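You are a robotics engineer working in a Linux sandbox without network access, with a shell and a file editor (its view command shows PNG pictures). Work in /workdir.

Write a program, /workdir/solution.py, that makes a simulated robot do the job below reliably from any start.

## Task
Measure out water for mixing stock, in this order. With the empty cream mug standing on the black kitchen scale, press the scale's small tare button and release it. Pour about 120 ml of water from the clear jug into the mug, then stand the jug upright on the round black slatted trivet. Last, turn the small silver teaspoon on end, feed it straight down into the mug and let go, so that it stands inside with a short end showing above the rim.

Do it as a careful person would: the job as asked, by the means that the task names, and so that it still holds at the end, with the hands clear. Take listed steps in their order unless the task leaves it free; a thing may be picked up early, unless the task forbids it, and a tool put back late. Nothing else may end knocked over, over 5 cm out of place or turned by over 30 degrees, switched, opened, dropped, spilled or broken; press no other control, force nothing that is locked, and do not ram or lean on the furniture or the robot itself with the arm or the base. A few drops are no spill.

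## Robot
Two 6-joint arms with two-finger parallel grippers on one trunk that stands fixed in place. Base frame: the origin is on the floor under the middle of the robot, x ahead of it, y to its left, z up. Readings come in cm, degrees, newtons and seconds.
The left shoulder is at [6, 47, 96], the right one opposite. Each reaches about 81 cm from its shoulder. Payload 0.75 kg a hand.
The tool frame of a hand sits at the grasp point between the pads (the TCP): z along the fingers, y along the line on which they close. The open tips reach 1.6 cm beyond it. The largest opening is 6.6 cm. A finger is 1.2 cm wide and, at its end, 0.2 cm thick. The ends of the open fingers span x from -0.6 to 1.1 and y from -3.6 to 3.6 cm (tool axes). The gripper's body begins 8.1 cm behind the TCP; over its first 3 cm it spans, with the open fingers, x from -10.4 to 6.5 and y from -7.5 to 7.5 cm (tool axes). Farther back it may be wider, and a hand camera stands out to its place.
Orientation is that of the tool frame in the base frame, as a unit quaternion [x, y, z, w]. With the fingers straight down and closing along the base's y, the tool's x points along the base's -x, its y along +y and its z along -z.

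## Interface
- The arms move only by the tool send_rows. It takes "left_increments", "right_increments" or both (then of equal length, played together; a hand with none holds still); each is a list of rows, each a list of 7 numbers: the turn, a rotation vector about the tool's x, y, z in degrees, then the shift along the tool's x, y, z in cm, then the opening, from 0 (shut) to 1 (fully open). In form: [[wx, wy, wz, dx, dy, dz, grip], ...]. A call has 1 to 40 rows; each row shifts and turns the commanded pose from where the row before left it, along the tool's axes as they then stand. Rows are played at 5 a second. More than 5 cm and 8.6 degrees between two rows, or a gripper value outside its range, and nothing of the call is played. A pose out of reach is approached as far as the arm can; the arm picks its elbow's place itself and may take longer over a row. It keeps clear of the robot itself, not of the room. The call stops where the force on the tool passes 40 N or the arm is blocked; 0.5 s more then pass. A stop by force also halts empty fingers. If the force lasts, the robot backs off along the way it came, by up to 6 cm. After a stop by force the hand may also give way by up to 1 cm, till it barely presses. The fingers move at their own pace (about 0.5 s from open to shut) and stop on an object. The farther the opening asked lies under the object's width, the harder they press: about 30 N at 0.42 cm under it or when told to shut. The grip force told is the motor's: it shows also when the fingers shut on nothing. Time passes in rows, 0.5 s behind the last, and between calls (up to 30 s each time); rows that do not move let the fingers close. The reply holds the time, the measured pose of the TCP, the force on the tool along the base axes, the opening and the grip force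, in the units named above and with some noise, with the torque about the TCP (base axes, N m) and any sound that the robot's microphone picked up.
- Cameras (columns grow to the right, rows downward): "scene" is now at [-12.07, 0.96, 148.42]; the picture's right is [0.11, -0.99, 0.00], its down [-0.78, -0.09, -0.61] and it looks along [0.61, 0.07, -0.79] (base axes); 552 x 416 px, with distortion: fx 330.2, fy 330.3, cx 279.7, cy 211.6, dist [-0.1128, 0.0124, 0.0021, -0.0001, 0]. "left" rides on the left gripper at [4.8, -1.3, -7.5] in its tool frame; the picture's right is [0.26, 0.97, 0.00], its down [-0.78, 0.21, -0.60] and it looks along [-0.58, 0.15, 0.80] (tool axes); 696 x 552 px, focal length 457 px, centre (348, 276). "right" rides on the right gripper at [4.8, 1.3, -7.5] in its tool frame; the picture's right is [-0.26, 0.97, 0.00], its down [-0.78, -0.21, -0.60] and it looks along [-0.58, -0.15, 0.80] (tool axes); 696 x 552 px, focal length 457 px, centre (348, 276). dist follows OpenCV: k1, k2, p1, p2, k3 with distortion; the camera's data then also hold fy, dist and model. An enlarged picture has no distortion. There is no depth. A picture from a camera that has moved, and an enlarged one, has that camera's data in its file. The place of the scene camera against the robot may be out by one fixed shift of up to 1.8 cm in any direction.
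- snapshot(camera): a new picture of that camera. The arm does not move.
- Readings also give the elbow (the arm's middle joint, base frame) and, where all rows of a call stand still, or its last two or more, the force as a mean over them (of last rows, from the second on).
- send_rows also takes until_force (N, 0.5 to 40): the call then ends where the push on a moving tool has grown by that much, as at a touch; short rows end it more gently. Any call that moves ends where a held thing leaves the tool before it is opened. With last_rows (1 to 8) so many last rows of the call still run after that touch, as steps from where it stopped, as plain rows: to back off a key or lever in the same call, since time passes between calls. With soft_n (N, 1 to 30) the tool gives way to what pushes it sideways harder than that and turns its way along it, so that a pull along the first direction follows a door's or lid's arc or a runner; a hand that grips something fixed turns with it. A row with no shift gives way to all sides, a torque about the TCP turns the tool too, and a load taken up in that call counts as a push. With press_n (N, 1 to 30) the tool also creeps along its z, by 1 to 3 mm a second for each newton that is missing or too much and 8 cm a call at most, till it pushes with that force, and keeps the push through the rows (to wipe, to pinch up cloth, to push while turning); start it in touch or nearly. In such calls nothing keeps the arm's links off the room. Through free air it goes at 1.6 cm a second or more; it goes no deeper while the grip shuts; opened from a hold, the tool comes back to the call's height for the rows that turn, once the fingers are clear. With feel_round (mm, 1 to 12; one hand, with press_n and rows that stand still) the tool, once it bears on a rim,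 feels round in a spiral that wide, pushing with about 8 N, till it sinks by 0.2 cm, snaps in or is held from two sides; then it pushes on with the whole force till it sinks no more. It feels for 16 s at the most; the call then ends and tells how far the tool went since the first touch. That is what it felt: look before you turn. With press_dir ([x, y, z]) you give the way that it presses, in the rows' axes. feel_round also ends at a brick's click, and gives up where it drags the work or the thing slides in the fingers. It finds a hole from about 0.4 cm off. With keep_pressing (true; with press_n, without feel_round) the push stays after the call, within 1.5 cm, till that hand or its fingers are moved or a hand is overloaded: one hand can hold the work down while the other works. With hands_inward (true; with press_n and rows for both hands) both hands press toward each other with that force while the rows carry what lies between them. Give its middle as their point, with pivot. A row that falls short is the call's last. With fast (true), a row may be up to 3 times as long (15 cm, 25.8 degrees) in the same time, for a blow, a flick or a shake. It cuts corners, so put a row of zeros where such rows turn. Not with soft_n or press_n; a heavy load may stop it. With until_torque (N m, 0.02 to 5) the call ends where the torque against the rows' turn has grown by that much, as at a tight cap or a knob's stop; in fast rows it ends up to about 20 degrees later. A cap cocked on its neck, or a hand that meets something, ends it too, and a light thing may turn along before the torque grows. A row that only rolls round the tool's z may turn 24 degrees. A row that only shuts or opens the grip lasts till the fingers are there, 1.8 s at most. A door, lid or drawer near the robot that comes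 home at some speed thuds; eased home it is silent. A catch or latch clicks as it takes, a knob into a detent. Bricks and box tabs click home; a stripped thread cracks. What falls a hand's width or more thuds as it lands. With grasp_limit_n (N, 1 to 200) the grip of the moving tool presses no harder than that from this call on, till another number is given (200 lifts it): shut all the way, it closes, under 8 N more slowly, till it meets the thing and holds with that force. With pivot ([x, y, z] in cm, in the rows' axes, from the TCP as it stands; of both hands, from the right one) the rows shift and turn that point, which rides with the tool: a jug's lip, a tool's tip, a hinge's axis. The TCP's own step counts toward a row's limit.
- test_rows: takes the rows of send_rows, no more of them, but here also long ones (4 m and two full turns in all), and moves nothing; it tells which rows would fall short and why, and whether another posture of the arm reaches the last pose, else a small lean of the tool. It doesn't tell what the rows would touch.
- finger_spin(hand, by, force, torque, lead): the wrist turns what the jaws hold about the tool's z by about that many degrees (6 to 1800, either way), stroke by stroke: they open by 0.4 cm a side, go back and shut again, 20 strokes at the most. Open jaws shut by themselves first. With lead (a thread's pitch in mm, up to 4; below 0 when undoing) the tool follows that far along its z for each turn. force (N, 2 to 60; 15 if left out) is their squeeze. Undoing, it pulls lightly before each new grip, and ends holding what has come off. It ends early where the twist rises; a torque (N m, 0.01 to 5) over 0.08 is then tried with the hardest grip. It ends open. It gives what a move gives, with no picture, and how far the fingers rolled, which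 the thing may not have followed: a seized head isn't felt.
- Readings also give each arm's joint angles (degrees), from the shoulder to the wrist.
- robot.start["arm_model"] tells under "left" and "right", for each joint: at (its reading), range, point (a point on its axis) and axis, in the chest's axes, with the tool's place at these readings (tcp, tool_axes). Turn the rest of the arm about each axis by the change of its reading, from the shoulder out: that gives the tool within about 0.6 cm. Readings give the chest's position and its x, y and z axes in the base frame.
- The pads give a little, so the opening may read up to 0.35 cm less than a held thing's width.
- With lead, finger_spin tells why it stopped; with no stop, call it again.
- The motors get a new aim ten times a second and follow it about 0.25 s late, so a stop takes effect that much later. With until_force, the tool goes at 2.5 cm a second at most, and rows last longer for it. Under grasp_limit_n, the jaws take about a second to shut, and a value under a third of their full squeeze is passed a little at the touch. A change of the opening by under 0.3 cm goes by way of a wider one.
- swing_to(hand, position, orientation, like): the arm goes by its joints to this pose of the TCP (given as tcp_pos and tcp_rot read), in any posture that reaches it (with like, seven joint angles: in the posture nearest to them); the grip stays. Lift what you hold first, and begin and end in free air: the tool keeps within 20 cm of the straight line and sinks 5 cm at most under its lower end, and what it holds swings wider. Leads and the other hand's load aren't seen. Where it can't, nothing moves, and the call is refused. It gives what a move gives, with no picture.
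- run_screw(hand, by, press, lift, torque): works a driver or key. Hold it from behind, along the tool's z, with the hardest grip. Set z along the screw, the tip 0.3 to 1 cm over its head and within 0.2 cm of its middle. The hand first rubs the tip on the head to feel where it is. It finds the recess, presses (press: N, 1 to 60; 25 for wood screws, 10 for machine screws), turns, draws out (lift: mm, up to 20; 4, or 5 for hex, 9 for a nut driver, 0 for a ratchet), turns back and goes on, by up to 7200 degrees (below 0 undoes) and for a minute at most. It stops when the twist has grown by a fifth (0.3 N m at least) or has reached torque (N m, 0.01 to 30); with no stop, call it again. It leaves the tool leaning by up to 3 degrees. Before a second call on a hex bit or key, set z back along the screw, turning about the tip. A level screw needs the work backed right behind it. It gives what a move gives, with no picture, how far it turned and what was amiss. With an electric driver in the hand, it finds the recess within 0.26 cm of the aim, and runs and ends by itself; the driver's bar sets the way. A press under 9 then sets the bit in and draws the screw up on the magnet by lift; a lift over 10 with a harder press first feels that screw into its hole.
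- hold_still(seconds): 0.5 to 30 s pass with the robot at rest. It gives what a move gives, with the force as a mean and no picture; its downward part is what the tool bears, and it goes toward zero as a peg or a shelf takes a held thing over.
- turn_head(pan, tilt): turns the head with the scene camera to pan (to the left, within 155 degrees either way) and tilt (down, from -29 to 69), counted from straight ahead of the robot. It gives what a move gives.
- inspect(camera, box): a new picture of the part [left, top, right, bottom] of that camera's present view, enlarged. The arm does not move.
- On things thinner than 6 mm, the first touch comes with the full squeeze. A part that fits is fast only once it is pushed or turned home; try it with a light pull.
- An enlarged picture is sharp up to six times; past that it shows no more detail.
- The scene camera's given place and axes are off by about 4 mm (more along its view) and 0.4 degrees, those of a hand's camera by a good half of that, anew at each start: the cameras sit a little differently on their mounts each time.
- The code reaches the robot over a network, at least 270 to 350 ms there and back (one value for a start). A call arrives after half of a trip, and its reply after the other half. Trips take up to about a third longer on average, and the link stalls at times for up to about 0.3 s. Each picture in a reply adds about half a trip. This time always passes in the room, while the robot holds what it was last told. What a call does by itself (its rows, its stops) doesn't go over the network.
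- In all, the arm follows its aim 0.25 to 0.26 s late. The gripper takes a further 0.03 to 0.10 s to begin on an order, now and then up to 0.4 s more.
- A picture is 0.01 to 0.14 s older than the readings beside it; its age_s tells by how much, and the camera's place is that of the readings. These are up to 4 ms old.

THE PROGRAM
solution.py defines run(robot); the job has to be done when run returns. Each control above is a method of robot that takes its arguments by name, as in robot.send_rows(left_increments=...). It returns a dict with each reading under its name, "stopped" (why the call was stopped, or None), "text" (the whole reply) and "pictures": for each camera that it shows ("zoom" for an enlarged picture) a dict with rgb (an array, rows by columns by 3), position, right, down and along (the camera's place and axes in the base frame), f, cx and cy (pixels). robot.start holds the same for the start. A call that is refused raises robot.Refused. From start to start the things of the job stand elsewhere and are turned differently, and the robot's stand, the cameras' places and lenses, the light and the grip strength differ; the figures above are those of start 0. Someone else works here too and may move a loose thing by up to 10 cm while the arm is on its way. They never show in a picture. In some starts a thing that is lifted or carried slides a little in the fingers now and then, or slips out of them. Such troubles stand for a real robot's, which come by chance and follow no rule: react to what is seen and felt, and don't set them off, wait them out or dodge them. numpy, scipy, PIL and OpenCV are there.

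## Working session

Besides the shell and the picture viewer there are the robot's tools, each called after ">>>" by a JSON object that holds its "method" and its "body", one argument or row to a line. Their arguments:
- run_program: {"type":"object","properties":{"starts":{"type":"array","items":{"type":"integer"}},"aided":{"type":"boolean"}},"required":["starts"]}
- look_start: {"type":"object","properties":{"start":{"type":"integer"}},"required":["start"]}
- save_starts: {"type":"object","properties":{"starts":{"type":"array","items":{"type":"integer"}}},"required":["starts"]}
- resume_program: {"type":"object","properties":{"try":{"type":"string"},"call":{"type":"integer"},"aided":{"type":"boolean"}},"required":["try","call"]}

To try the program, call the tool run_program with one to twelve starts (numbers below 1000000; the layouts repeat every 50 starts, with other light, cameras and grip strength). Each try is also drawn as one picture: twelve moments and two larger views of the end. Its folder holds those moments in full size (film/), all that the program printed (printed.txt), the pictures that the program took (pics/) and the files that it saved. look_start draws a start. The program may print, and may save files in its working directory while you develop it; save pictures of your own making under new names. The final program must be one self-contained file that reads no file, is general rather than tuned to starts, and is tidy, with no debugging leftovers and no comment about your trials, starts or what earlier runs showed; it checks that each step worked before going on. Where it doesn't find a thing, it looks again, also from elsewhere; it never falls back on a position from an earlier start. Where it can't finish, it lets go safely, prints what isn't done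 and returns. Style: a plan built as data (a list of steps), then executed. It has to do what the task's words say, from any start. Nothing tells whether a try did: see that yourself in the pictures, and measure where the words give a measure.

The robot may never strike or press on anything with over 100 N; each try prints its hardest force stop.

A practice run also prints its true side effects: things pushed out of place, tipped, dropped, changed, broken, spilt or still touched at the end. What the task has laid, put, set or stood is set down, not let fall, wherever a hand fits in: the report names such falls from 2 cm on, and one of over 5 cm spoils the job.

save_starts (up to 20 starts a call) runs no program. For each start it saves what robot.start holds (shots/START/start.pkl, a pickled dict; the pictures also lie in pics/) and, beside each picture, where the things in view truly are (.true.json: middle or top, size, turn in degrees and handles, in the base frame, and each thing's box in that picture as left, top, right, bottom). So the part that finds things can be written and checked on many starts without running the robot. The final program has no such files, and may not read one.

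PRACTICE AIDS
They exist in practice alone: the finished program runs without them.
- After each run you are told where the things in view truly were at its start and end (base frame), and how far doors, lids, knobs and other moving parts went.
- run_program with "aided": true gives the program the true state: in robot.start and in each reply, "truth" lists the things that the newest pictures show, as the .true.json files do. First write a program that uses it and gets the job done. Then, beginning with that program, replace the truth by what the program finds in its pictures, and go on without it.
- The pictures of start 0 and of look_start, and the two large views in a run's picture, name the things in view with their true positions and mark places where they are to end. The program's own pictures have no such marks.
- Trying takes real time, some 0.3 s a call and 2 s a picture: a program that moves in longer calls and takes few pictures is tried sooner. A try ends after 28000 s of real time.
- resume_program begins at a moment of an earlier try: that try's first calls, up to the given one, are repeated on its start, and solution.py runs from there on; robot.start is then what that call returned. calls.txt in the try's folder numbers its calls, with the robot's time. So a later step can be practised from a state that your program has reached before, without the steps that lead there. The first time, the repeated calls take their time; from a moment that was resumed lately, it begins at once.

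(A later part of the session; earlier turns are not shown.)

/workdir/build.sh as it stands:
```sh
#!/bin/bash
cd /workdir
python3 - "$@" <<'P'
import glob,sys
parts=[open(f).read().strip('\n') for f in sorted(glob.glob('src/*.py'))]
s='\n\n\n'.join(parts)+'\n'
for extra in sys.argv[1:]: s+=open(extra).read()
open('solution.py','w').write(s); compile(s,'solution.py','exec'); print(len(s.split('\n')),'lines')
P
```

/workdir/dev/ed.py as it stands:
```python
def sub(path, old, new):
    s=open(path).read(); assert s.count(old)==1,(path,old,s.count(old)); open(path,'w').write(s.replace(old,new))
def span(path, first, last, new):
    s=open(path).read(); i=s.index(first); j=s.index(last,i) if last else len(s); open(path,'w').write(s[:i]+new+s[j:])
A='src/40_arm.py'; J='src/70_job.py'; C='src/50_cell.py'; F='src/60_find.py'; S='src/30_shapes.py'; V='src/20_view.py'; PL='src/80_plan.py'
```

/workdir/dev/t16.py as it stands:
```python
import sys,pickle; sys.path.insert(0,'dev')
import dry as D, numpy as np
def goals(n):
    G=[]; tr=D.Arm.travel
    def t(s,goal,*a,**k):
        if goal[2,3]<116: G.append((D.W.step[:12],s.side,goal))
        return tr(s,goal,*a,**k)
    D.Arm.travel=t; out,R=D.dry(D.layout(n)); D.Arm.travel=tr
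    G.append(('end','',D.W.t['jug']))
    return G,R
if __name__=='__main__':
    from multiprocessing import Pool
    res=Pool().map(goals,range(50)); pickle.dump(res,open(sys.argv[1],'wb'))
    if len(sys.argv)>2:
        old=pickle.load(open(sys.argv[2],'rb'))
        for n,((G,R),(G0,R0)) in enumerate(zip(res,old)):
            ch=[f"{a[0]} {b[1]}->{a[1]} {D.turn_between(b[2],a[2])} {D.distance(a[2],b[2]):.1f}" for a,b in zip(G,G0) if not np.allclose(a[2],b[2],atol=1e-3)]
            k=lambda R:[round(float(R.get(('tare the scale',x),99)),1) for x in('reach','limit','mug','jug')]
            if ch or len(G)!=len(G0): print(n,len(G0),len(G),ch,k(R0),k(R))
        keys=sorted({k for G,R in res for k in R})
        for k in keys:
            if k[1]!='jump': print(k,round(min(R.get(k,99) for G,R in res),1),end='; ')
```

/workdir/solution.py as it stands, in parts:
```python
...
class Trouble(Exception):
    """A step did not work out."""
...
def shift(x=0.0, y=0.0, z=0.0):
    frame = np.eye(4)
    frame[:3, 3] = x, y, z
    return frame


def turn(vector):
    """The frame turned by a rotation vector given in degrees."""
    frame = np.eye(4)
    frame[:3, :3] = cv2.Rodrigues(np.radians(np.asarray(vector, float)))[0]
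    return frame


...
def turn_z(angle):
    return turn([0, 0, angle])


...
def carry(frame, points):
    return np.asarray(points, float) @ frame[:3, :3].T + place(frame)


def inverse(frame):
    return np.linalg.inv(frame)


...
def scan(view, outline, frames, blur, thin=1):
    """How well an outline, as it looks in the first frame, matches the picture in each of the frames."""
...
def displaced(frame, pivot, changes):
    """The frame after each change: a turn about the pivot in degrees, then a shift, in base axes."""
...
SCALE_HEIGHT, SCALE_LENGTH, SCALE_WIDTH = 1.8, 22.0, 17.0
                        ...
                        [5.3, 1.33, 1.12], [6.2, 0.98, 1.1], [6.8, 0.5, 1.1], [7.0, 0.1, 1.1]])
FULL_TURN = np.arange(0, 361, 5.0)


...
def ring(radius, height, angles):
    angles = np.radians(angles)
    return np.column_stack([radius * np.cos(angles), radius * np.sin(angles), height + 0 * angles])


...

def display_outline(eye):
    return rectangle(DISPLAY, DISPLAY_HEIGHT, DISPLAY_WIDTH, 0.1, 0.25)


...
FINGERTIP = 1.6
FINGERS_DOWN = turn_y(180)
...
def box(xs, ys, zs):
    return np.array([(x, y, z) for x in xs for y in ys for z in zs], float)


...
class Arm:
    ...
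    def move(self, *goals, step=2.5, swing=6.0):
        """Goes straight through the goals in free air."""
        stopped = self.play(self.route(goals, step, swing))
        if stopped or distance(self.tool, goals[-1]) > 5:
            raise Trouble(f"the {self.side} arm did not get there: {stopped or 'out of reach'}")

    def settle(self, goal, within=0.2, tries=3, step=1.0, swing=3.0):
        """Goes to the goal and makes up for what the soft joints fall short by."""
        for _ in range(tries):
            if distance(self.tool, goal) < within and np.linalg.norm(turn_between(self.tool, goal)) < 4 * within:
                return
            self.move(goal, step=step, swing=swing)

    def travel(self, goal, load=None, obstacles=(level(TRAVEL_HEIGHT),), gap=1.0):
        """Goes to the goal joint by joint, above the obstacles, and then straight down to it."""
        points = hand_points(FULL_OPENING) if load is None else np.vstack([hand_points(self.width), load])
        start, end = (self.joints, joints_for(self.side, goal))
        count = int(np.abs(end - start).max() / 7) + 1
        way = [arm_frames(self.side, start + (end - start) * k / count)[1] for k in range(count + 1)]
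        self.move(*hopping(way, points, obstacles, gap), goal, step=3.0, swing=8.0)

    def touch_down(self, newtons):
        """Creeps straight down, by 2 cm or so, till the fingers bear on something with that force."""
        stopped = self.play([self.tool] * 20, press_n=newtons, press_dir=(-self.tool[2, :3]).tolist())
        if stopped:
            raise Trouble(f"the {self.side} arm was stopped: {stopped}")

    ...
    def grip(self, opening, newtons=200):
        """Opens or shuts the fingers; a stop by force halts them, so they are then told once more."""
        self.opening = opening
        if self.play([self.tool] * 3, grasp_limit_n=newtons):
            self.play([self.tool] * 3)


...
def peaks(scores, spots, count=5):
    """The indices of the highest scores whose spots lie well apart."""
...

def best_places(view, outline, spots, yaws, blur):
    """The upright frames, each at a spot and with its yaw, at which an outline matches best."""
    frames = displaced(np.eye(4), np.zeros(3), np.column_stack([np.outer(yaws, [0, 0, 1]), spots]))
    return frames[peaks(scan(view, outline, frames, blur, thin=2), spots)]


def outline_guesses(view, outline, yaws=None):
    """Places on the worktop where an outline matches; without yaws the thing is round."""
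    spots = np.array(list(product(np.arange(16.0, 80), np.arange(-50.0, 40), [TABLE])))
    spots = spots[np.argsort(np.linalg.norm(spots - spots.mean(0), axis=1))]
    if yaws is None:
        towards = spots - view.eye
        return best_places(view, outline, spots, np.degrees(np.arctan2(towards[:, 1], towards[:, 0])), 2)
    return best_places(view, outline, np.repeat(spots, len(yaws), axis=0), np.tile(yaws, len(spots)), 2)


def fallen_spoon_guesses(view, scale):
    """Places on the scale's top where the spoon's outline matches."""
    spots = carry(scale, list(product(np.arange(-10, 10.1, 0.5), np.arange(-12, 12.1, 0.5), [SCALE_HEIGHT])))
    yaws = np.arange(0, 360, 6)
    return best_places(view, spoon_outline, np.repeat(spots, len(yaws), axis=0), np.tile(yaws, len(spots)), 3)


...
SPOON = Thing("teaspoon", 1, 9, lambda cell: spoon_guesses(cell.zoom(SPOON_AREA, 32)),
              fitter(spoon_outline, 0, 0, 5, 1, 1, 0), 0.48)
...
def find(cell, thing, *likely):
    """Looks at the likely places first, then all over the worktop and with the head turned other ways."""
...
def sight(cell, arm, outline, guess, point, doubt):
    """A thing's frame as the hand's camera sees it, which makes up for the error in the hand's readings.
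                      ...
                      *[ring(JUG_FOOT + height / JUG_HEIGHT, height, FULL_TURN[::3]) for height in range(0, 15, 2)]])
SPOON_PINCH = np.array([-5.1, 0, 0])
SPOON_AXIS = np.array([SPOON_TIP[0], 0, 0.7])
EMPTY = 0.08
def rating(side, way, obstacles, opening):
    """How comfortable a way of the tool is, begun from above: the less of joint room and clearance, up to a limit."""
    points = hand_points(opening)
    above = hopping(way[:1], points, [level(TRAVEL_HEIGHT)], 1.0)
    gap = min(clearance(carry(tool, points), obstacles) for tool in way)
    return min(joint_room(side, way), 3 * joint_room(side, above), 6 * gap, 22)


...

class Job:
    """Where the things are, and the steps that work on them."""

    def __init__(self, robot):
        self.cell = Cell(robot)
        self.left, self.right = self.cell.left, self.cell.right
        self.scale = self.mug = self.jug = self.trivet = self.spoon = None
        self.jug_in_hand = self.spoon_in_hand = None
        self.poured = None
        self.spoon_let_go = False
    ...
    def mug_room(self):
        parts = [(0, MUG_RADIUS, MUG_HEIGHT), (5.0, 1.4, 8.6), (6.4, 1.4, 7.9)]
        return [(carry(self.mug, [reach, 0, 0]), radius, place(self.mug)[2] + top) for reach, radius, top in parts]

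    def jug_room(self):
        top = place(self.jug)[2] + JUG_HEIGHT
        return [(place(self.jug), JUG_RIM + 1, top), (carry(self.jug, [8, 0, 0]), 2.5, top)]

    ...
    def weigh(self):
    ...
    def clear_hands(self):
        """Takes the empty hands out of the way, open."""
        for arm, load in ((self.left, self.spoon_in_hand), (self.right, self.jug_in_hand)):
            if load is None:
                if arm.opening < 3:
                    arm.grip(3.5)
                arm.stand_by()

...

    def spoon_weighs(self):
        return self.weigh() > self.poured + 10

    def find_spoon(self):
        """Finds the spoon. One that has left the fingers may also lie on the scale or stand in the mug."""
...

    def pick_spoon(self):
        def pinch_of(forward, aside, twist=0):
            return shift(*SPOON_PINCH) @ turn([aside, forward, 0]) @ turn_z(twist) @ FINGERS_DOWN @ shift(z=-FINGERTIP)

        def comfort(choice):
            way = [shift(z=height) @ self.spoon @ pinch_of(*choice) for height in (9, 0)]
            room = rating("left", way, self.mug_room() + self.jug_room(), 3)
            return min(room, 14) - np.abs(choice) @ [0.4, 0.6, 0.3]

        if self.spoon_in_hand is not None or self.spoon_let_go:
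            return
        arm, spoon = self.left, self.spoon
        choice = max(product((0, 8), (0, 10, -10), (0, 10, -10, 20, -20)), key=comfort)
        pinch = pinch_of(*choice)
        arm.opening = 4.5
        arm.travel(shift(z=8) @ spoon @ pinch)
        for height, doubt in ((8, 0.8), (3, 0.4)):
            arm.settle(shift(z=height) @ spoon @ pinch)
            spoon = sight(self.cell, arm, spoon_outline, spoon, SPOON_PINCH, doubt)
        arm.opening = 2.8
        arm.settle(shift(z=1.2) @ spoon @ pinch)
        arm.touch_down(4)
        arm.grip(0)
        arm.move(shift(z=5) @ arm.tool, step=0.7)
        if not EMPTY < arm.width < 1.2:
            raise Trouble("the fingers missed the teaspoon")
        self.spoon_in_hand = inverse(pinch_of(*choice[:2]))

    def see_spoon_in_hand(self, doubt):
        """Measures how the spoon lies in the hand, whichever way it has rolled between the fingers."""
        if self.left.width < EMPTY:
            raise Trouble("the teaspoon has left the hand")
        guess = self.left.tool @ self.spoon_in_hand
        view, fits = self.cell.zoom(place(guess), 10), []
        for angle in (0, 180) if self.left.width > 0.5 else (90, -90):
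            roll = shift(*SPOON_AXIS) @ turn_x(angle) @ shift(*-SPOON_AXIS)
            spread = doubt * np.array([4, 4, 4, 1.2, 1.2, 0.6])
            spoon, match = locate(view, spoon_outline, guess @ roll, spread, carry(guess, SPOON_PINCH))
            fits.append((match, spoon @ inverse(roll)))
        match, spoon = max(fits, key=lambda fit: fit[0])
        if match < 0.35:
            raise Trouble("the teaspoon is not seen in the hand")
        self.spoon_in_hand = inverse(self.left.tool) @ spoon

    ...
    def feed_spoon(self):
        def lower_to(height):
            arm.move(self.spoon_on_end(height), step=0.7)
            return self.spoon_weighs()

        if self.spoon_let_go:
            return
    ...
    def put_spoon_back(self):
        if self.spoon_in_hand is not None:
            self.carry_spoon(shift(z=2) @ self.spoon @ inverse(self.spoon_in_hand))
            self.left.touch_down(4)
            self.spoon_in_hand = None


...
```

```bash
cd /workdir; tail -62 runs/044_start134/calls.txt | awk '{printf "%s:%s:%s  ", $1,$2,$4}'; echo; ls runs/044_start134/pics | grep png | tail -34 | tr '\n' ' '
```

```text
176:268.2:send_rows  177:268.5:inspect  178:269.5:inspect  179:270.6:inspect  180:272.7:inspect  181:273.6:inspect  182:282.7:send_rows  183:284.0:send_rows  184:284.4:snapshot  185:286.9:send_rows  186:287.3:snapshot  187:289.4:send_rows  188:294.3:send_rows  189:296.0:send_rows  190:298.4:send_rows  191:307.3:send_rows  192:309.4:send_rows  193:311.1:send_rows  194:313.2:send_rows  195:315.5:send_rows  196:322.2:send_rows  197:322.5:inspect  198:323.6:inspect  199:324.7:inspect  200:326.9:inspect  201:327.7:inspect  202:328.6:inspect  203:329.5:inspect  204:330.4:inspect  205:331.3:inspect  206:333.2:turn_head  207:333.5:snapshot  208:334.1:inspect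  209:335.4:inspect  210:336.3:inspect  211:337.2:inspect  212:338.1:inspect  213:338.9:inspect  214:339.8:inspect  215:340.7:inspect  216:342.7:turn_head  217:343.1:snapshot  218:343.6:inspect  219:344.9:inspect  220:345.7:inspect  221:346.6:inspect  222:347.4:inspect  223:348.3:inspect  224:349.2:inspect  225:350.1:inspect  226:352.3:turn_head  227:352.6:snapshot  228:353.2:inspect  229:354.4:inspect  230:355.3:inspect  231:356.1:inspect  232:356.9:inspect  233:357.8:inspect  234:358.5:inspect  235:359.4:inspect  236:360.3:inspect  237:360.9:inspect  
232_zoom.png 233_zoom.png 234_zoom.png 235_zoom.png 236_zoom.png 239_scene.png 240_zoom.png 241_zoom.png 242_zoom.png 243_zoom.png 244_zoom.png 245_zoom.png 246_zoom.png 247_zoom.png 249_scene.png 250_zoom.png 251_zoom.png 252_zoom.png 253_zoom.png 254_zoom.png 255_zoom.png 256_zoom.png 257_zoom.png 259_scene.png 260_zoom.png 261_zoom.png 262_zoom.png 263_zoom.png 264_zoom.png 265_zoom.png 266_zoom.png 267_zoom.png 268_zoom.png 269_zoom.png 
```

View /workdir/runs/044_start134/film.png

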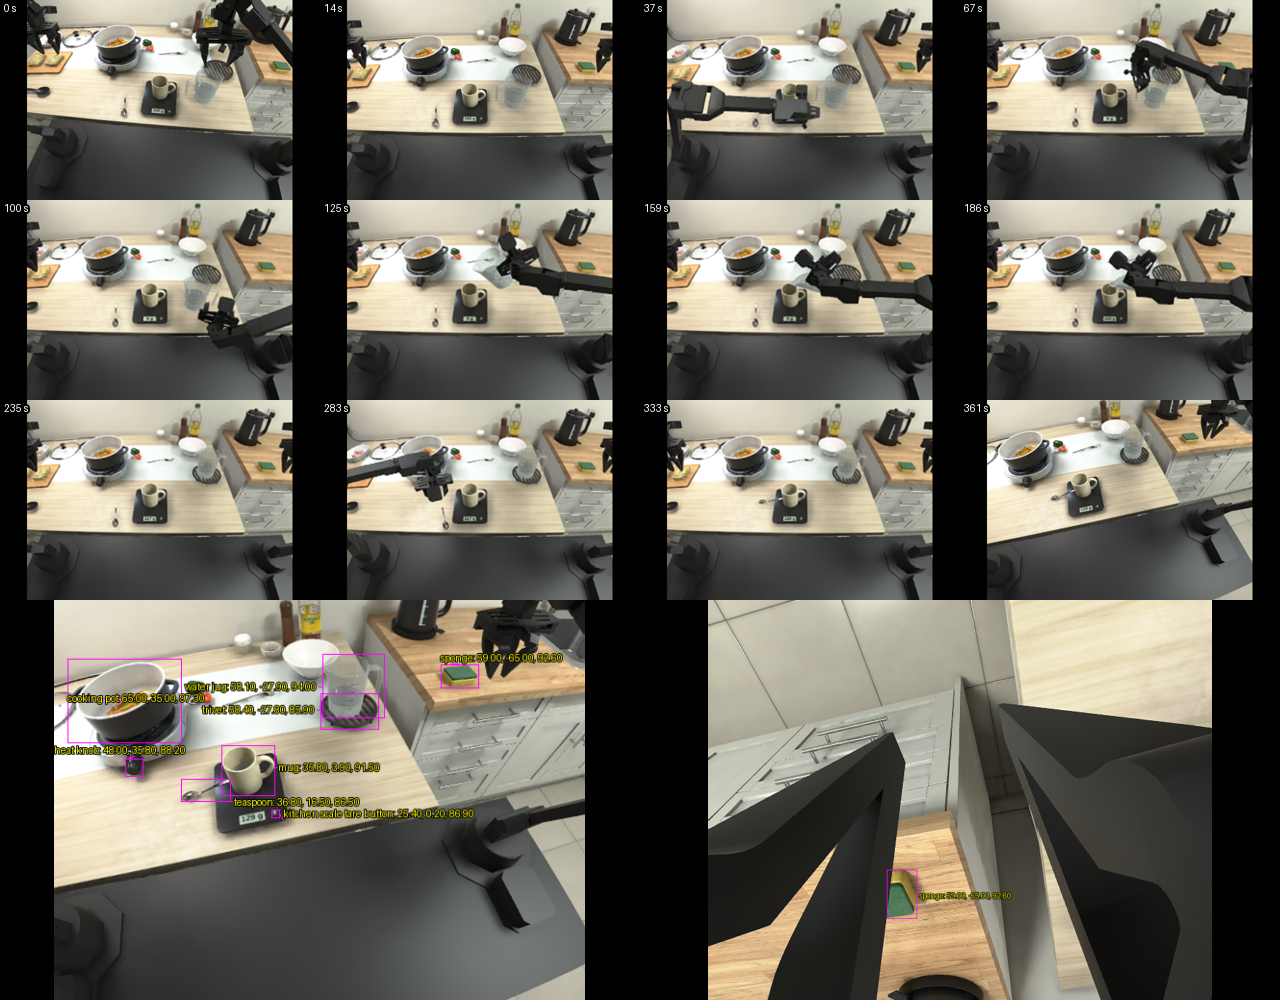

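```bash
cd /workdir; cp -r src dev/src_044; python3 - <<'P'
exec(open('dev/ed.py').read())
sub(S,'''FULL_TURN = np.arange(0, 361, 5.0)
''','''SPOON_UNDERSIDE = np.array([[-7, 0], [-5, 0.1], [-3, 0.35], [-1, 0.7], [1, 1.0], [3, 0.6], [4.7, 0], [6.2, 0.4]])
SPOON_BALANCE, SPOON_GRAMS = 1.2, 24
FULL_TURN = np.arange(0, 361, 5.0)
''')
sub(S,'''def display_outline(eye):''','''def ground(points):
    """The height of the scale or the worktop under points, all in the scale's frame."""
    return SCALE_HEIGHT * (np.abs(points[..., :2]) < [SCALE_LENGTH / 2, SCALE_WIDTH / 2]).all(-1)


def display_outline(eye):''')
sub(F,'''def best_places(view, outline, spots, yaws, blur):
    """The upright frames, each at a spot and with its yaw, at which an outline matches best."""
    frames = displaced(np.eye(4), np.zeros(3), np.column_stack([np.outer(yaws, [0, 0, 1]), spots]))
    return frames[peaks(scan(view, outline, frames, blur, thin=2), spots)]
''','''def frames_at(spots, yaws, pitches=0):
    frames = np.tile(np.eye(4), (len(spots), 1, 1))
    frames[:, :3, :3] = Rotation.from_euler("ZY", np.column_stack([yaws, pitches + 0 * yaws]), degrees=True).as_matrix()
    frames[:, :3, 3] = spots
    return frames


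def best_frames(view, outline, frames, blur):
    """Those of the frames in which an outline matches best."""
    return frames[peaks(scan(view, outline, frames, blur, thin=2), frames[:, :3, 3])]
''')
sub(F,'''        return best_places(view, outline, spots, np.degrees(np.arctan2(towards[:, 1], towards[:, 0])), 2)
    return best_places(view, outline, np.repeat(spots, len(yaws), axis=0), np.tile(yaws, len(spots)), 2)
''','''        return best_frames(view, outline, frames_at(spots, np.degrees(np.arctan2(towards[:, 1], towards[:, 0]))), 2)
    return best_frames(view, outline, frames_at(np.repeat(spots, len(yaws), axis=0), np.tile(yaws, len(spots))), 2)
''')
sub(F,'''    """Places on the scale's top where the spoon's outline matches."""
    spots = carry(scale, list(product(np.arange(-10, 10.1, 0.5), np.arange(-12, 12.1, 0.5), [SCALE_HEIGHT])))
    yaws = np.arange(0, 360, 6)
    return best_places(view, spoon_outline, np.repeat(spots, len(yaws), axis=0), np.tile(yaws, len(spots)), 3)
''','''    """Where the spoon's outline matches, as it would come to rest on the scale, beside it or across its edge."""
    grid = box(np.arange(-15, 16, 0.5), np.arange(-11, 18, 0.5), np.arange(0, 360, 6))
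    spots, yaws, (along, under) = grid * [1, 1, 0], grid[:, 2], SPOON_UNDERSIDE.T
    props = ground(spots[:, None] + along[:, None] * ring(1, 0, yaws)[:, None]) - under
    slopes = np.linspace(-0.3, 0.3, 13)
    heights = np.array([(props + slope * (along - SPOON_BALANCE)).max(1) for slope in slopes])
    slope = slopes[heights.argmin(0)]
    spots[:, 2] = heights.min(0) + slope * SPOON_BALANCE
    return best_frames(view, spoon_outline, scale @ frames_at(spots, yaws, np.degrees(np.arctan(slope))), 3)
''')
sub(J,"SPOON_PINCH = np.array([-5.1, 0, 0])\n","SPOON_END, SPOON_MIDDLE, SPOON_NECK = -5.1, -2.0, 1.0\n")
sub(J,'''class Job:
''','''def spoon_pinch(along, forward, aside, twist=0):
    """The hand, in the spoon's frame, with its fingertips on either side of that point of the handle."""
    return shift(along) @ turn([aside, forward, 0]) @ turn_z(twist) @ FINGERS_DOWN @ shift(z=-FINGERTIP)


class Job:
''')
src=open(J).read()
a=src.index('    def pick_spoon(self):'); b=src.index('    def see_spoon_in_hand')
src=src[:a]+'''    def pinch_rating(self, pinch):
        tool = self.spoon @ pinch
        tips = carry(inverse(self.scale) @ tool, box((-1, 1), (-2, 2), (FINGERTIP,)))
        if ground(tips).max() > tips[:, 2].mean() + 0.8:
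            return 0
        return rating("left", [shift(z=9) @ tool, tool], self.mug_room() + self.jug_room(), 3)

    def lift_spoon(self, alongs, forwards, asides):
        """Takes the spoon at one of these points of its handle, with the hand at one of these leans, if it can."""
        def comfort(choice):
            room = self.pinch_rating(spoon_pinch(*choice))
            return room > 3, min(room, 14) - np.abs(choice) @ [0, 0.4, 0.6, 0.3]

        choice = max(product(alongs, forwards, asides, (0, 10, -10, 20, -20)), key=comfort)
        if not comfort(choice)[0]:
            return False
        arm, spoon, pinch = self.left, self.spoon, spoon_pinch(*choice)
        arm.opening = 4.5
        arm.travel(shift(z=8) @ spoon @ pinch)
        for height, doubt in ((8, 0.8), (3, 0.4)):
            arm.settle(shift(z=height) @ spoon @ pinch)
            spoon = sight(self.cell, arm, spoon_outline, spoon, (choice[0], 0, 0), doubt)
        arm.opening = 2.8
        arm.settle(shift(z=1.2) @ spoon @ pinch)
        arm.touch_down(4)
        arm.grip(0)
        arm.move(shift(z=5) @ arm.tool, step=0.7)
        if not EMPTY < arm.width < 1.2:
            raise Trouble("the fingers missed the teaspoon")
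        self.spoon_in_hand = inverse(spoon_pinch(*choice[:3]))
        return True

    def pick_spoon(self):
        """Takes the spoon by its end. Where that is hard to get at, it is first laid on the open worktop."""
        by_end = partial(self.lift_spoon, [SPOON_END], (0, 8), (0, 10, -10))
        anyhow = partial(self.lift_spoon, [SPOON_NECK, SPOON_MIDDLE, SPOON_END], (0, 20, -20), (0, 12, -12, 25, -25))
        if self.spoon_let_go or (self.spoon_in_hand is None and by_end()):
            return
        if self.spoon_in_hand is None and not anyhow():
            raise Trouble("the hand cannot get at the teaspoon")
        self.spoon = self.scale @ shift(0, 24) @ turn_z(60)
        self.put_spoon_back()
        self.clear_hands()
        self.spoon = find(self.cell, SPOON, self.spoon)
        if not by_end():
            raise Trouble("the hand cannot get at the teaspoon's end")

'''+src[b:]
src=src.replace("carry(guess, SPOON_PINCH)","carry(guess, [SPOON_END, 0, 0])")
open(J,'w').write(src)
sub(J,'''    def spoon_weighs(self):
        return self.weigh() > self.poured + 10
''','''    def spoon_weighs(self):
        return abs(self.weigh() - self.poured - SPOON_GRAMS) < 5
''')
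sub(J,'''            return self.spoon_weighs()

        if self.spoon_let_go:''','''            return self.weigh() > self.poured + 10

        if self.spoon_let_go:''')
P
./build.sh; awk 'length>120' solution.py; OMP_NUM_THREADS=1 python3 dev/t16.py /tmp/g3.pkl /tmp/g2.pkl | cut -c1-200 | grep -v "^("; grep -n "SPOON_PINCH" src/*
```

```text
1342 lines
```

```bash
cd /workdir; ls; ls src dev; wc -l src/*.py solution.py; cat build.sh
```

```text
build.sh
dev
pics
runs
shots
solution.py
src
start0
dev:
L.py
base.py
collect.py
devlib.py
dry.py
ds.py
ed.py
exp.py
exp2.py
false.py
kin.py
lay.py
mf.py
mkexp.py
mont.py
moved0.py
moves.py
ocr.py
pud.py
slosh.py
solution_039.py
solution_044.py
src_013
src_014
src_028
src_029
src_032
src_037
src_039
src_043
src_044
state.py
sum.sh
t1.py
t10.py
t11.py
t12.py
t13.py
t14.py
t15.py
t16.py
t17.py
t2.py
t3.py
t4.py
t5.py
t6.py
t7.py
t8.py
tab.py
tail.py
util.py

src:
00_head.py
10_geom.py
20_view.py
30_shapes.py
40_arm.py
50_cell.py
60_find.py
70_job.py
80_plan.py
    18 src/00_head.py
    72 src/10_geom.py
   147 src/20_view.py
   138 src/30_shapes.py
   201 src/40_arm.py
    43 src/50_cell.py
   172 src/60_find.py
   489 src/70_job.py
    50 src/80_plan.py
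  1341 solution.py
  2671 total
#!/bin/bash
cd /workdir
python3 - "$@" <<'P'
import glob,sys
parts=[open(f).read().strip('\n') for f in sorted(glob.glob('src/*.py'))]
s='\n\n\n'.join(parts)+'\n'
for extra in sys.argv[1:]: s+=open(extra).read()
open('solution.py','w').write(s); compile(s,'solution.py','exec'); print(len(s.split('\n')),'lines')
P
```

```bash
cd /workdir; cat src/70_job.py
```

```text
# ---------------------------------------------------------------- the job

WATER = 120
POURING_GAP = 2.1
JUG_BAR, JUG_CORNER = np.array([9.65, 0, 10.0]), np.array([8.7, 0, 12.8])
JUG_GRIP = shift(*JUG_BAR) @ turn_z(93) @ turn_y(-72) @ FINGERS_DOWN @ shift(z=1.2)
JUG_SQUEEZE = 18  # newtons; a light squeeze does not jerk the water if the handle shifts in the fingers
JUG_SKIN = np.vstack([curve([JUG_LIP, (-6.2, 0, 12.5), (-5.8, 0, 11), (-JUG_FOOT, 0, 0)], 0.5)[0],
                      *[ring(JUG_FOOT + height / JUG_HEIGHT, height, FULL_TURN[::3]) for height in range(0, 15, 2)]])
SPOON_END, SPOON_MIDDLE, SPOON_NECK = -5.1, -2.0, 1.0
SPOON_AXIS = np.array([SPOON_TIP[0], 0, 0.7])
EMPTY = 0.08


def rating(side, way, obstacles, opening):
    """How comfortable a way of the tool is, begun from above: the less of joint room and clearance, up to a limit."""
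    points = hand_points(opening)
    above = hopping(way[:1], points, [level(TRAVEL_HEIGHT)], 1.0)
    gap = min(clearance(carry(tool, points), obstacles) for tool in way)
    return min(joint_room(side, way), 3 * joint_room(side, above), 6 * gap, 22)


def facing(frame, yaw):
    """An upright frame at the same place with that heading."""
    return shift(*place(frame)) @ turn_z(yaw)


def around(frame, point, yaw):
    """The frame turned about the vertical through a point."""
    return shift(*point) @ turn_z(yaw) @ shift(*-point) @ frame


def spoon_pinch(along, forward, aside, twist=0):
    """The hand, in the spoon's frame, with its fingertips on either side of that point of the handle."""
    return shift(along) @ turn([aside, forward, 0]) @ turn_z(twist) @ FINGERS_DOWN @ shift(z=-FINGERTIP)


class Job:
    """Where the things are, and the steps that work on them."""

    def __init__(self, robot):
        self.cell = Cell(robot)
        self.left, self.right = self.cell.left, self.cell.right
        self.scale = self.mug = self.jug = self.trivet = self.spoon = None
        self.jug_in_hand = self.spoon_in_hand = None
        self.poured = None
        self.spoon_let_go = False

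    # ------------------------------------------------------------ looking

    def mug_room(self):
        parts = [(0, MUG_RADIUS, MUG_HEIGHT), (5.0, 1.4, 8.6), (6.4, 1.4, 7.9)]
        return [(carry(self.mug, [reach, 0, 0]), radius, place(self.mug)[2] + top) for reach, radius, top in parts]

    def jug_room(self):
        top = place(self.jug)[2] + JUG_HEIGHT
        return [(place(self.jug), JUG_RIM + 1, top), (carry(self.jug, [8, 0, 0]), 2.5, top)]

    def flat_room(self):
        ends = [(carry(self.scale, [x, 0, 0]), 10.0, TABLE + SCALE_HEIGHT) for x in (-4, 4)]
        return [*ends, (place(self.trivet), TRIVET_RADIUS, TABLE + TRIVET_HEIGHT)]

    def room_under_jug(self):
        return [*self.mug_room(), *self.flat_room(), level(TABLE)]

    def find_scale(self):
        """Finds the scale and the mug. The scale's known size tells the scene camera's true height."""
        scale = find(self.cell, SCALE, self.scale)
        error = place(scale)[2] - TABLE
        self.cell.eye_too_high += error
        self.scale = shift(z=-error) @ scale
        self.mug = self.scale @ MUG_ON_SCALE
        self.find_mug()

    def find_mug(self):
        mug = confirm(self.cell, MUG, self.mug)
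        if mug is None:
            raise Trouble("the mug is not seen on the scale")
        self.mug = mug

    def weigh(self):
        display = place(self.scale @ DISPLAY)
        for _ in range(3):
            view = self.cell.zoom(display, 5)
            grams = read_display(view, self.scale)
            if grams is None:
                grams = read_display(view, locate(view, display_outline, self.scale, (0, 0, 2, 1, 1, 0.5), display)[0])
            if grams is not None:
                return grams
        raise Trouble("the scale's display cannot be read")

    def survey(self):
        self.clear_hands()
        self.find_scale()
        self.jug = find(self.cell, JUG, self.jug)
        self.trivet = find(self.cell, TRIVET, self.trivet)

    def clear_hands(self):
        """Takes the empty hands out of the way, open."""
        for arm, load in ((self.left, self.spoon_in_hand), (self.right, self.jug_in_hand)):
            if load is None:
                if arm.opening < 3:
                    arm.grip(3.5)
                arm.stand_by()

    # ------------------------------------------------------------ the tare button

    def tare(self):
        def press_of(yaw, aside):
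            return BUTTON @ turn_x(aside) @ turn_z(yaw) @ turn_y(-22) @ FINGERS_DOWN @ shift(-0.45, 0, -FINGERTIP)

        def comfort(choice):
            arm, *angles = choice
            way = [self.scale @ press_of(*angles) @ shift(z=-back) for back in (7, 0, 16)]
            return rating(arm.side, way, self.mug_room() + self.jug_room(), 0) - np.abs(angles) @ [0.05, 0.5]

        arm, *angles = max(product((self.left, self.right), (0, -15, 15, -30, 30), (0, -8, 8, -16, 16)), key=comfort)
        press = press_of(*angles)
        arm.opening = 0
        arm.travel(self.scale @ press @ shift(z=-7))
        scale = self.scale
        for back, doubt in ((7, 1.0), (2.8, 0.4)):
            arm.settle(scale @ press @ shift(z=-back))
            scale = sight(self.cell, arm, panel_outline, scale, place(BUTTON), doubt)
        arm.settle(shift(z=1.0) @ scale @ press, within=0.15)
        arm.touch_down(5)
        arm.stand_by()
        self.find_scale()
        grams = self.weigh()
        if abs(grams) > 1:
            raise Trouble(f"the scale shows {grams} g after the press")

    # ------------------------------------------------------------ the jug

    def grip_rating(self, jug):
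        grip = jug @ JUG_GRIP
        way = [grip @ shift(z=-12), grip, shift(z=6) @ grip]
        return rating("right", way, self.mug_room(), 3)

    def handy_place(self):
        """The nearest free place, and the heading, at which the jug's handle is easy to take from the side."""
        def comfort(jug):
            slide = distance(jug, self.jug)
            if slide > 0 and clearance(place(jug)[None], self.flat_room()) < JUG_FOOT + 1:
                return -np.inf
            return min(self.grip_rating(jug), 20) - 0.4 * slide

        return max((shift(x, y) @ facing(self.jug, yaw)
                    for x, y, yaw in product(range(-3, 10, 3), range(-6, 13, 3), (-105, -95))), key=comfort)

    def turn_jug(self):
        """Swings and slides the jug, by the top of its handle, till the hand can take the handle from the side."""
        if self.jug_in_hand is not None:
            return
        for _ in range(4):
            self.jug = find(self.cell, JUG, self.jug)
            goal = self.handy_place()
            if -120 < heading(self.jug) < -70 and self.grip_rating(self.jug) > min(self.grip_rating(goal) - 3, 16):
                return
            self.swing_jug(goal)
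        raise Trouble("the jug's handle does not come round")

    def swing_jug(self, goal):
        def swung(tool, axis, sweep):
            shares = np.linspace(0, 1, int(max(abs(sweep) / 4, distance(goal, self.jug) / 0.4)) + 2)
            return [shift(*slide * share) @ around(tool, axis, sweep * share) for share in shares]

        def pinch_of(slant, flip):
            return shift(*JUG_CORNER) @ turn_y(slant) @ turn_z(180 + flip) @ FINGERS_DOWN

        def comfort(choice):
            way = swung(self.jug @ pinch_of(*choice[:2]), place(self.jug), choice[2])
            room = rating("right", [shift(z=8) @ way[0], *way, way[-1] @ shift(z=-11)], self.mug_room(), 4)
            return min(room, 12) - np.abs(choice) @ [0.3, 1 / 60, 1 / 90]

        arm, slide, short = self.right, place(goal) - place(self.jug), wrap(heading(goal) - heading(self.jug))
        *angles, sweep = max(product((0, -18, 18), (0, 180), (short, short - 360 * np.sign(short))), key=comfort)
        pinch = pinch_of(*angles)
        arm.opening = FULL_OPENING
        arm.travel(shift(z=7) @ self.jug @ pinch)
        jug = self.jug
        for height, doubt in ((7, 1.0), (3.5, 0.4)):
            arm.settle(shift(z=height) @ jug @ pinch)
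            jug = sight(self.cell, arm, jug_outline, jug, JUG_CORNER, doubt)
        arm.opening = 4.5
        arm.settle(jug @ pinch)
        arm.grip(0)
        if not 1.2 < arm.width < 3:
            raise Trouble("the fingers missed the top of the jug's handle")
        arm.move(*swung(shift(z=0.5) @ arm.tool, carry(jug, [0, 0, JUG_CORNER[2]]), sweep))
        self.jug = goal
        arm.grip(4.5)
        arm.stand_by()

    def lift_jug(self):
        if self.jug_in_hand is not None:
            return
        arm, jug = self.right, self.jug
        arm.opening = FULL_OPENING
        arm.travel(jug @ shift(-1.5) @ JUG_GRIP @ shift(z=-13.5))
        for inward, back, doubt in ((1.5, 13.5, 1.0), (0, 8.3, 0.5)):
            arm.settle(jug @ shift(-inward) @ JUG_GRIP @ shift(z=-back))
            jug = sight(self.cell, arm, jug_outline, jug, carry(JUG_GRIP, [0, 0, -back - 7]), doubt)
        arm.opening = 3.0
        arm.settle(jug @ JUG_GRIP @ shift(z=-5.3))
        arm.settle(jug @ JUG_GRIP)
        arm.grip(0, JUG_SQUEEZE)
        if not 0.3 < arm.width < 1.5:
            raise Trouble("the fingers missed the jug's handle")
        self.jug_in_hand = inverse(arm.tool) @ self.jug
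        self.carry_jug(shift(z=4) @ self.jug @ turn_y(4), step=0.5)
        self.see_jug_in_hand()

    def held_jug(self):
        if self.right.width < EMPTY:
            raise Trouble("the jug has left the hand")
        return self.right.tool @ self.jug_in_hand

    def carry_jug(self, *goals, step=1.2, swing=3.0):
        self.right.move(*[goal @ inverse(self.jug_in_hand) for goal in goals], step=step, swing=swing)

    def see_jug_in_hand(self):
        """Measures how the jug hangs in the hand, unless the arm hides too much of it."""
        guess = self.held_jug()
        view = self.cell.zoom(carry(guess, [0, 0, JUG_HEIGHT / 2]), 14)
        fits = [locate(view, jug_outline, guess, doubt * np.array([4, 4, 4, 1, 1, 1]), carry(guess, JUG_BAR))
                for doubt in (0.6, 1.5)]
        jug, match = fits[int(fits[1][1] > fits[0][1] + 0.05)]
        if match > 0.38:
            self.jug_in_hand = inverse(self.right.tool) @ jug

    def tilted_jug(self, yaw, tilt, gap, back=-0.2):
        """The tilted jug as low as leaves the gap. Its lip is just past the mug's middle, as a trickle runs back."""
        frame = facing(self.mug, yaw) @ shift(back, 0, MUG_HEIGHT + 2.0) @ turn_y(-tilt) @ shift(*-JUG_LIP)
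        lift = lift_needed(carry(frame, JUG_SKIN), self.room_under_jug(), gap)
        return shift(z=max(lift, 0)) @ frame

    def bring_jug(self, *goals):
        """Carries the jug through the goals, over whatever is in the way."""
        way = [self.held_jug()]
        for goal in goals:
            way += between(way[-1], goal, 1.2, 2.5)
        self.carry_jug(*hopping(way, JUG_SKIN, self.room_under_jug(), 2.5)[1:], step=2.0, swing=4.0)

    def pour(self):
        if self.poured is not None:
            return

        def stations(yaw):
            """The jug comes upright over the mug and tilts only there."""
            over = [self.tilted_jug(yaw, tilt, 3.5, back) for tilt, back in ((0, 2), (18, 2), (36, 0))]
            return [over[0] @ shift(8), *over]

        def comfort(yaw):
            way = stations(yaw) + [self.tilted_jug(yaw, tilt, POURING_GAP) for tilt in (55, 68)]
            return min(joint_room("right", [jug @ JUG_GRIP for jug in way]), 15) - abs(yaw + 78) / 8

        self.find_scale()
        yaw = max(range(-100, -59, 5), key=comfort)
        self.bring_jug(*stations(yaw))
        try:
            grams, gap = self.weigh(), POURING_GAP
            while grams < WATER - 7:
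                jug_at = partial(self.tilted_jug, yaw, gap=gap)
                tilt = self.meter_water(jug_at, self.start_flow(jug_at, grams))
                self.carry_jug(self.tilted_jug(yaw, tilt - 9, 4.0), swing=4.0)
                self.cell.call("hold_still", seconds=1.5)
                grams, gap = self.weigh(), gap + 0.7  # a jug that touches the mug makes the scale read too high
            self.poured = grams
        finally:
            self.carry_jug(*stations(yaw)[::-1])

    def tilt_jug(self, jug):
        if lean(jug) > 85:
            raise Trouble("the jug gives no more water")
        self.held_jug()
        self.carry_jug(jug, swing=2.0)

    def start_flow(self, jug_at, grams):
        """Tilts the jug, with its lip kept over the mug, till the scale's reading rises; gives the tilt."""
        while True:
            self.find_mug()
            self.see_jug_in_hand()
            tilt = lean(self.held_jug())
            tilt += np.clip((55 - tilt) / 3, 0.9, 5)
            self.tilt_jug(jug_at(tilt))
            if self.weigh() >= grams + 2:
                return tilt

    def meter_water(self, jug_at, tilt):
        """Keeps up a flow that slows as the amount nears, till it is time to stop; gives the tilt."""
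        grams, gain = self.weigh(), 0
        while grams + gain <= WATER:
            before, grams = grams, self.weigh()
            gain, missing = grams - before, WATER - grams
            if gain < 1 + missing / 40:
                if missing < 3:
                    break
                tilt += np.clip(missing / 80, 0.3, 0.9)
                self.tilt_jug(jug_at(tilt))
                grams = self.weigh()
        return tilt

    def set_jug_down(self, goal):
        self.carry_jug(shift(z=1.2) @ goal, step=0.6)
        self.carry_jug(shift(z=-0.2) @ goal, step=0.4)
        self.right.touch_down(3)
        self.right.grip(3.0)
        self.jug, self.jug_in_hand = goal, None
        self.right.stand_by()

    def stand_jug(self):
        def goal_at(yaw):
            """A little to the inner side of the trivet, which may overhang the worktop's right end."""
            return shift(-0.8, 1.2, TRIVET_HEIGHT) @ facing(self.trivet, yaw)

        def comfort(yaw):
            grip = goal_at(yaw) @ JUG_GRIP
            way = [shift(z=4) @ grip, grip, grip @ shift(z=-9)]
            return rating("right", way, self.mug_room(), 3) - abs(yaw + 95) / 20

        for _ in range(4):
            yaw = max(range(-125, -79, 5), key=comfort)
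            self.bring_jug(shift(z=3) @ goal_at(yaw))
            self.see_jug_in_hand()
            self.trivet = find(self.cell, TRIVET, self.trivet)
            if distance(self.held_jug(), shift(z=3) @ goal_at(yaw)) < 2:
                break
        else:
            raise Trouble("the jug does not come over the trivet")
        self.set_jug_down(goal_at(yaw))
        self.jug, self.trivet = find(self.cell, JUG, self.jug), find(self.cell, TRIVET_UNDER_JUG, self.trivet)
        if distance(self.jug, shift(z=TRIVET_HEIGHT) @ self.trivet) > TRIVET_RADIUS - JUG_FOOT:
            raise Trouble("the jug does not stand on the trivet")

    # ------------------------------------------------------------ the teaspoon

    def spoon_weighs(self):
        return abs(self.weigh() - self.poured - SPOON_GRAMS) < 5

    def find_spoon(self):
        """Finds the spoon. One that has left the fingers may also lie on the scale or stand in the mug."""
        if self.spoon_in_hand is not None or self.spoon_let_go:
            return
        self.find_scale()
        lost = self.spoon is not None
        fallen = fallen_spoon_guesses(self.cell.zoom(place(self.scale), 20), self.scale) if lost else []
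        try:
            self.spoon = find(self.cell, SPOON, self.spoon, *fallen)
        except Trouble:
            self.spoon_let_go = lost and self.spoon_weighs()
            if not self.spoon_let_go:
                raise

    def pinch_rating(self, pinch):
        tool = self.spoon @ pinch
        tips = carry(inverse(self.scale) @ tool, box((-1, 1), (-2, 2), (FINGERTIP,)))
        if ground(tips).max() > tips[:, 2].mean() + 0.8:
            return 0
        return rating("left", [shift(z=9) @ tool, tool], self.mug_room() + self.jug_room(), 3)

    def lift_spoon(self, alongs, forwards, asides):
        """Takes the spoon at one of these points of its handle, with the hand at one of these leans, if it can."""
        def comfort(choice):
            room = self.pinch_rating(spoon_pinch(*choice))
            return room > 3, min(room, 14) - np.abs(choice) @ [0, 0.4, 0.6, 0.3]

        choice = max(product(alongs, forwards, asides, (0, 10, -10, 20, -20)), key=comfort)
        if not comfort(choice)[0]:
            return False
        arm, spoon, pinch = self.left, self.spoon, spoon_pinch(*choice)
        arm.opening = 4.5
        arm.travel(shift(z=8) @ spoon @ pinch)
        for height, doubt in ((8, 0.8), (3, 0.4)):
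            arm.settle(shift(z=height) @ spoon @ pinch)
            spoon = sight(self.cell, arm, spoon_outline, spoon, (choice[0], 0, 0), doubt)
        arm.opening = 2.8
        arm.settle(shift(z=1.2) @ spoon @ pinch)
        arm.touch_down(4)
        arm.grip(0)
        arm.move(shift(z=5) @ arm.tool, step=0.7)
        if not EMPTY < arm.width < 1.2:
            raise Trouble("the fingers missed the teaspoon")
        self.spoon_in_hand = inverse(spoon_pinch(*choice[:3]))
        return True

    def pick_spoon(self):
        """Takes the spoon by its end. Where that is hard to get at, it is first laid on the open worktop."""
        by_end = partial(self.lift_spoon, [SPOON_END], (0, 8), (0, 10, -10))
        anyhow = partial(self.lift_spoon, [SPOON_NECK, SPOON_MIDDLE, SPOON_END], (0, 20, -20), (0, 12, -12, 25, -25))
        if self.spoon_let_go or (self.spoon_in_hand is None and by_end()):
            return
        if self.spoon_in_hand is None and not anyhow():
            raise Trouble("the hand cannot get at the teaspoon")
        self.spoon = self.scale @ shift(0, 24) @ turn_z(60)
        self.put_spoon_back()
        self.clear_hands()
        self.spoon = find(self.cell, SPOON, self.spoon)
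        if not by_end():
            raise Trouble("the hand cannot get at the teaspoon's end")

    def see_spoon_in_hand(self, doubt):
        """Measures how the spoon lies in the hand, whichever way it has rolled between the fingers."""
        if self.left.width < EMPTY:
            raise Trouble("the teaspoon has left the hand")
        guess = self.left.tool @ self.spoon_in_hand
        view, fits = self.cell.zoom(place(guess), 10), []
        for angle in (0, 180) if self.left.width > 0.5 else (90, -90):
            roll = shift(*SPOON_AXIS) @ turn_x(angle) @ shift(*-SPOON_AXIS)
            spread = doubt * np.array([4, 4, 4, 1.2, 1.2, 0.6])
            spoon, match = locate(view, spoon_outline, guess @ roll, spread, carry(guess, [SPOON_END, 0, 0]))
            fits.append((match, spoon @ inverse(roll)))
        match, spoon = max(fits, key=lambda fit: fit[0])
        if match < 0.35:
            raise Trouble("the teaspoon is not seen in the hand")
        self.spoon_in_hand = inverse(self.left.tool) @ spoon

    def spoon_on_end(self, height):
        """The hand with the spoon on end over the mug, its tip that high above the mug's foot."""
        spoon = facing(self.mug, 95) @ shift(0.5, 0, height) @ turn_y(90) @ shift(*-SPOON_AXIS)
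        return spoon @ inverse(self.spoon_in_hand)

    def carry_spoon(self, goal):
        """Carries the spoon low over the worktop, but clear of the scale, the mug and what stands behind them."""
        behind = carry(self.scale, [113, 0, 0]), 100, TRAVEL_HEIGHT - 3
        room = [*self.mug_room(), *self.flat_room(), level(TABLE), behind]
        self.left.travel(goal, carry(self.spoon_in_hand, SPOON_SHAPE), room, 4.0)
        if self.left.width < EMPTY:
            raise Trouble("the teaspoon has left the hand")

    def turn_spoon(self):
        if not self.spoon_let_go:
            self.carry_spoon(shift(-2, 21) @ self.spoon_on_end(3))

    def feed_spoon(self):
        def lower_to(height):
            arm.move(self.spoon_on_end(height), step=0.7)
            return self.weigh() > self.poured + 10

        if self.spoon_let_go:
            return
        arm = self.left
        over = self.spoon_on_end(MUG_HEIGHT + 4.5)
        arm.move(shift(-1, 12) @ over, over, step=2.0)
        for doubt in (1.0, 0.5, 0.5, 0.5):
            arm.settle(self.spoon_on_end(MUG_HEIGHT + 3))
            self.find_mug()
            self.see_spoon_in_hand(doubt)
            if distance(arm.tool, self.spoon_on_end(MUG_HEIGHT + 3)) < 0.6:
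                break
        if any(lower_to(MUG_HEIGHT - depth) for depth in (0, 1.5, 4)):
            raise Trouble("the teaspoon meets the mug's rim")
        if not any(lower_to(MUG_FLOOR + height) for height in np.arange(1.6, -3.7, -0.4)):
            raise Trouble("the teaspoon does not reach the bottom of the mug")
        arm.grip(3.0)
        self.spoon_in_hand, self.spoon_let_go = None, True
        arm.move(shift(z=3) @ arm.tool, step=1.0)
        arm.stand_by()

    def check_spoon(self):
        if not self.spoon_weighs():
            self.spoon, self.spoon_let_go = None, False
            raise Trouble("the scale does not bear the teaspoon")

    # ------------------------------------------------------------ after trouble

    def recover(self):
        """Takes the empty hands out of the way, and a held jug back over the place that it came from."""
        if self.right.width < EMPTY:
            self.jug_in_hand = None
        if self.left.width < EMPTY:
            self.spoon_in_hand = None
        self.clear_hands()
        if self.jug_in_hand is not None:
            self.bring_jug(shift(z=3) @ self.jug)
            self.see_jug_in_hand()
            self.trivet = find(self.cell, TRIVET, self.trivet)

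    def put_jug_back(self):
        if self.jug_in_hand is not None:
            self.bring_jug(shift(z=3) @ self.jug)
            self.set_jug_down(self.jug)

    def put_spoon_back(self):
        if self.spoon_in_hand is not None:
            self.carry_spoon(shift(z=2) @ self.spoon @ inverse(self.spoon_in_hand))
            self.left.touch_down(4)
            self.spoon_in_hand = None
```

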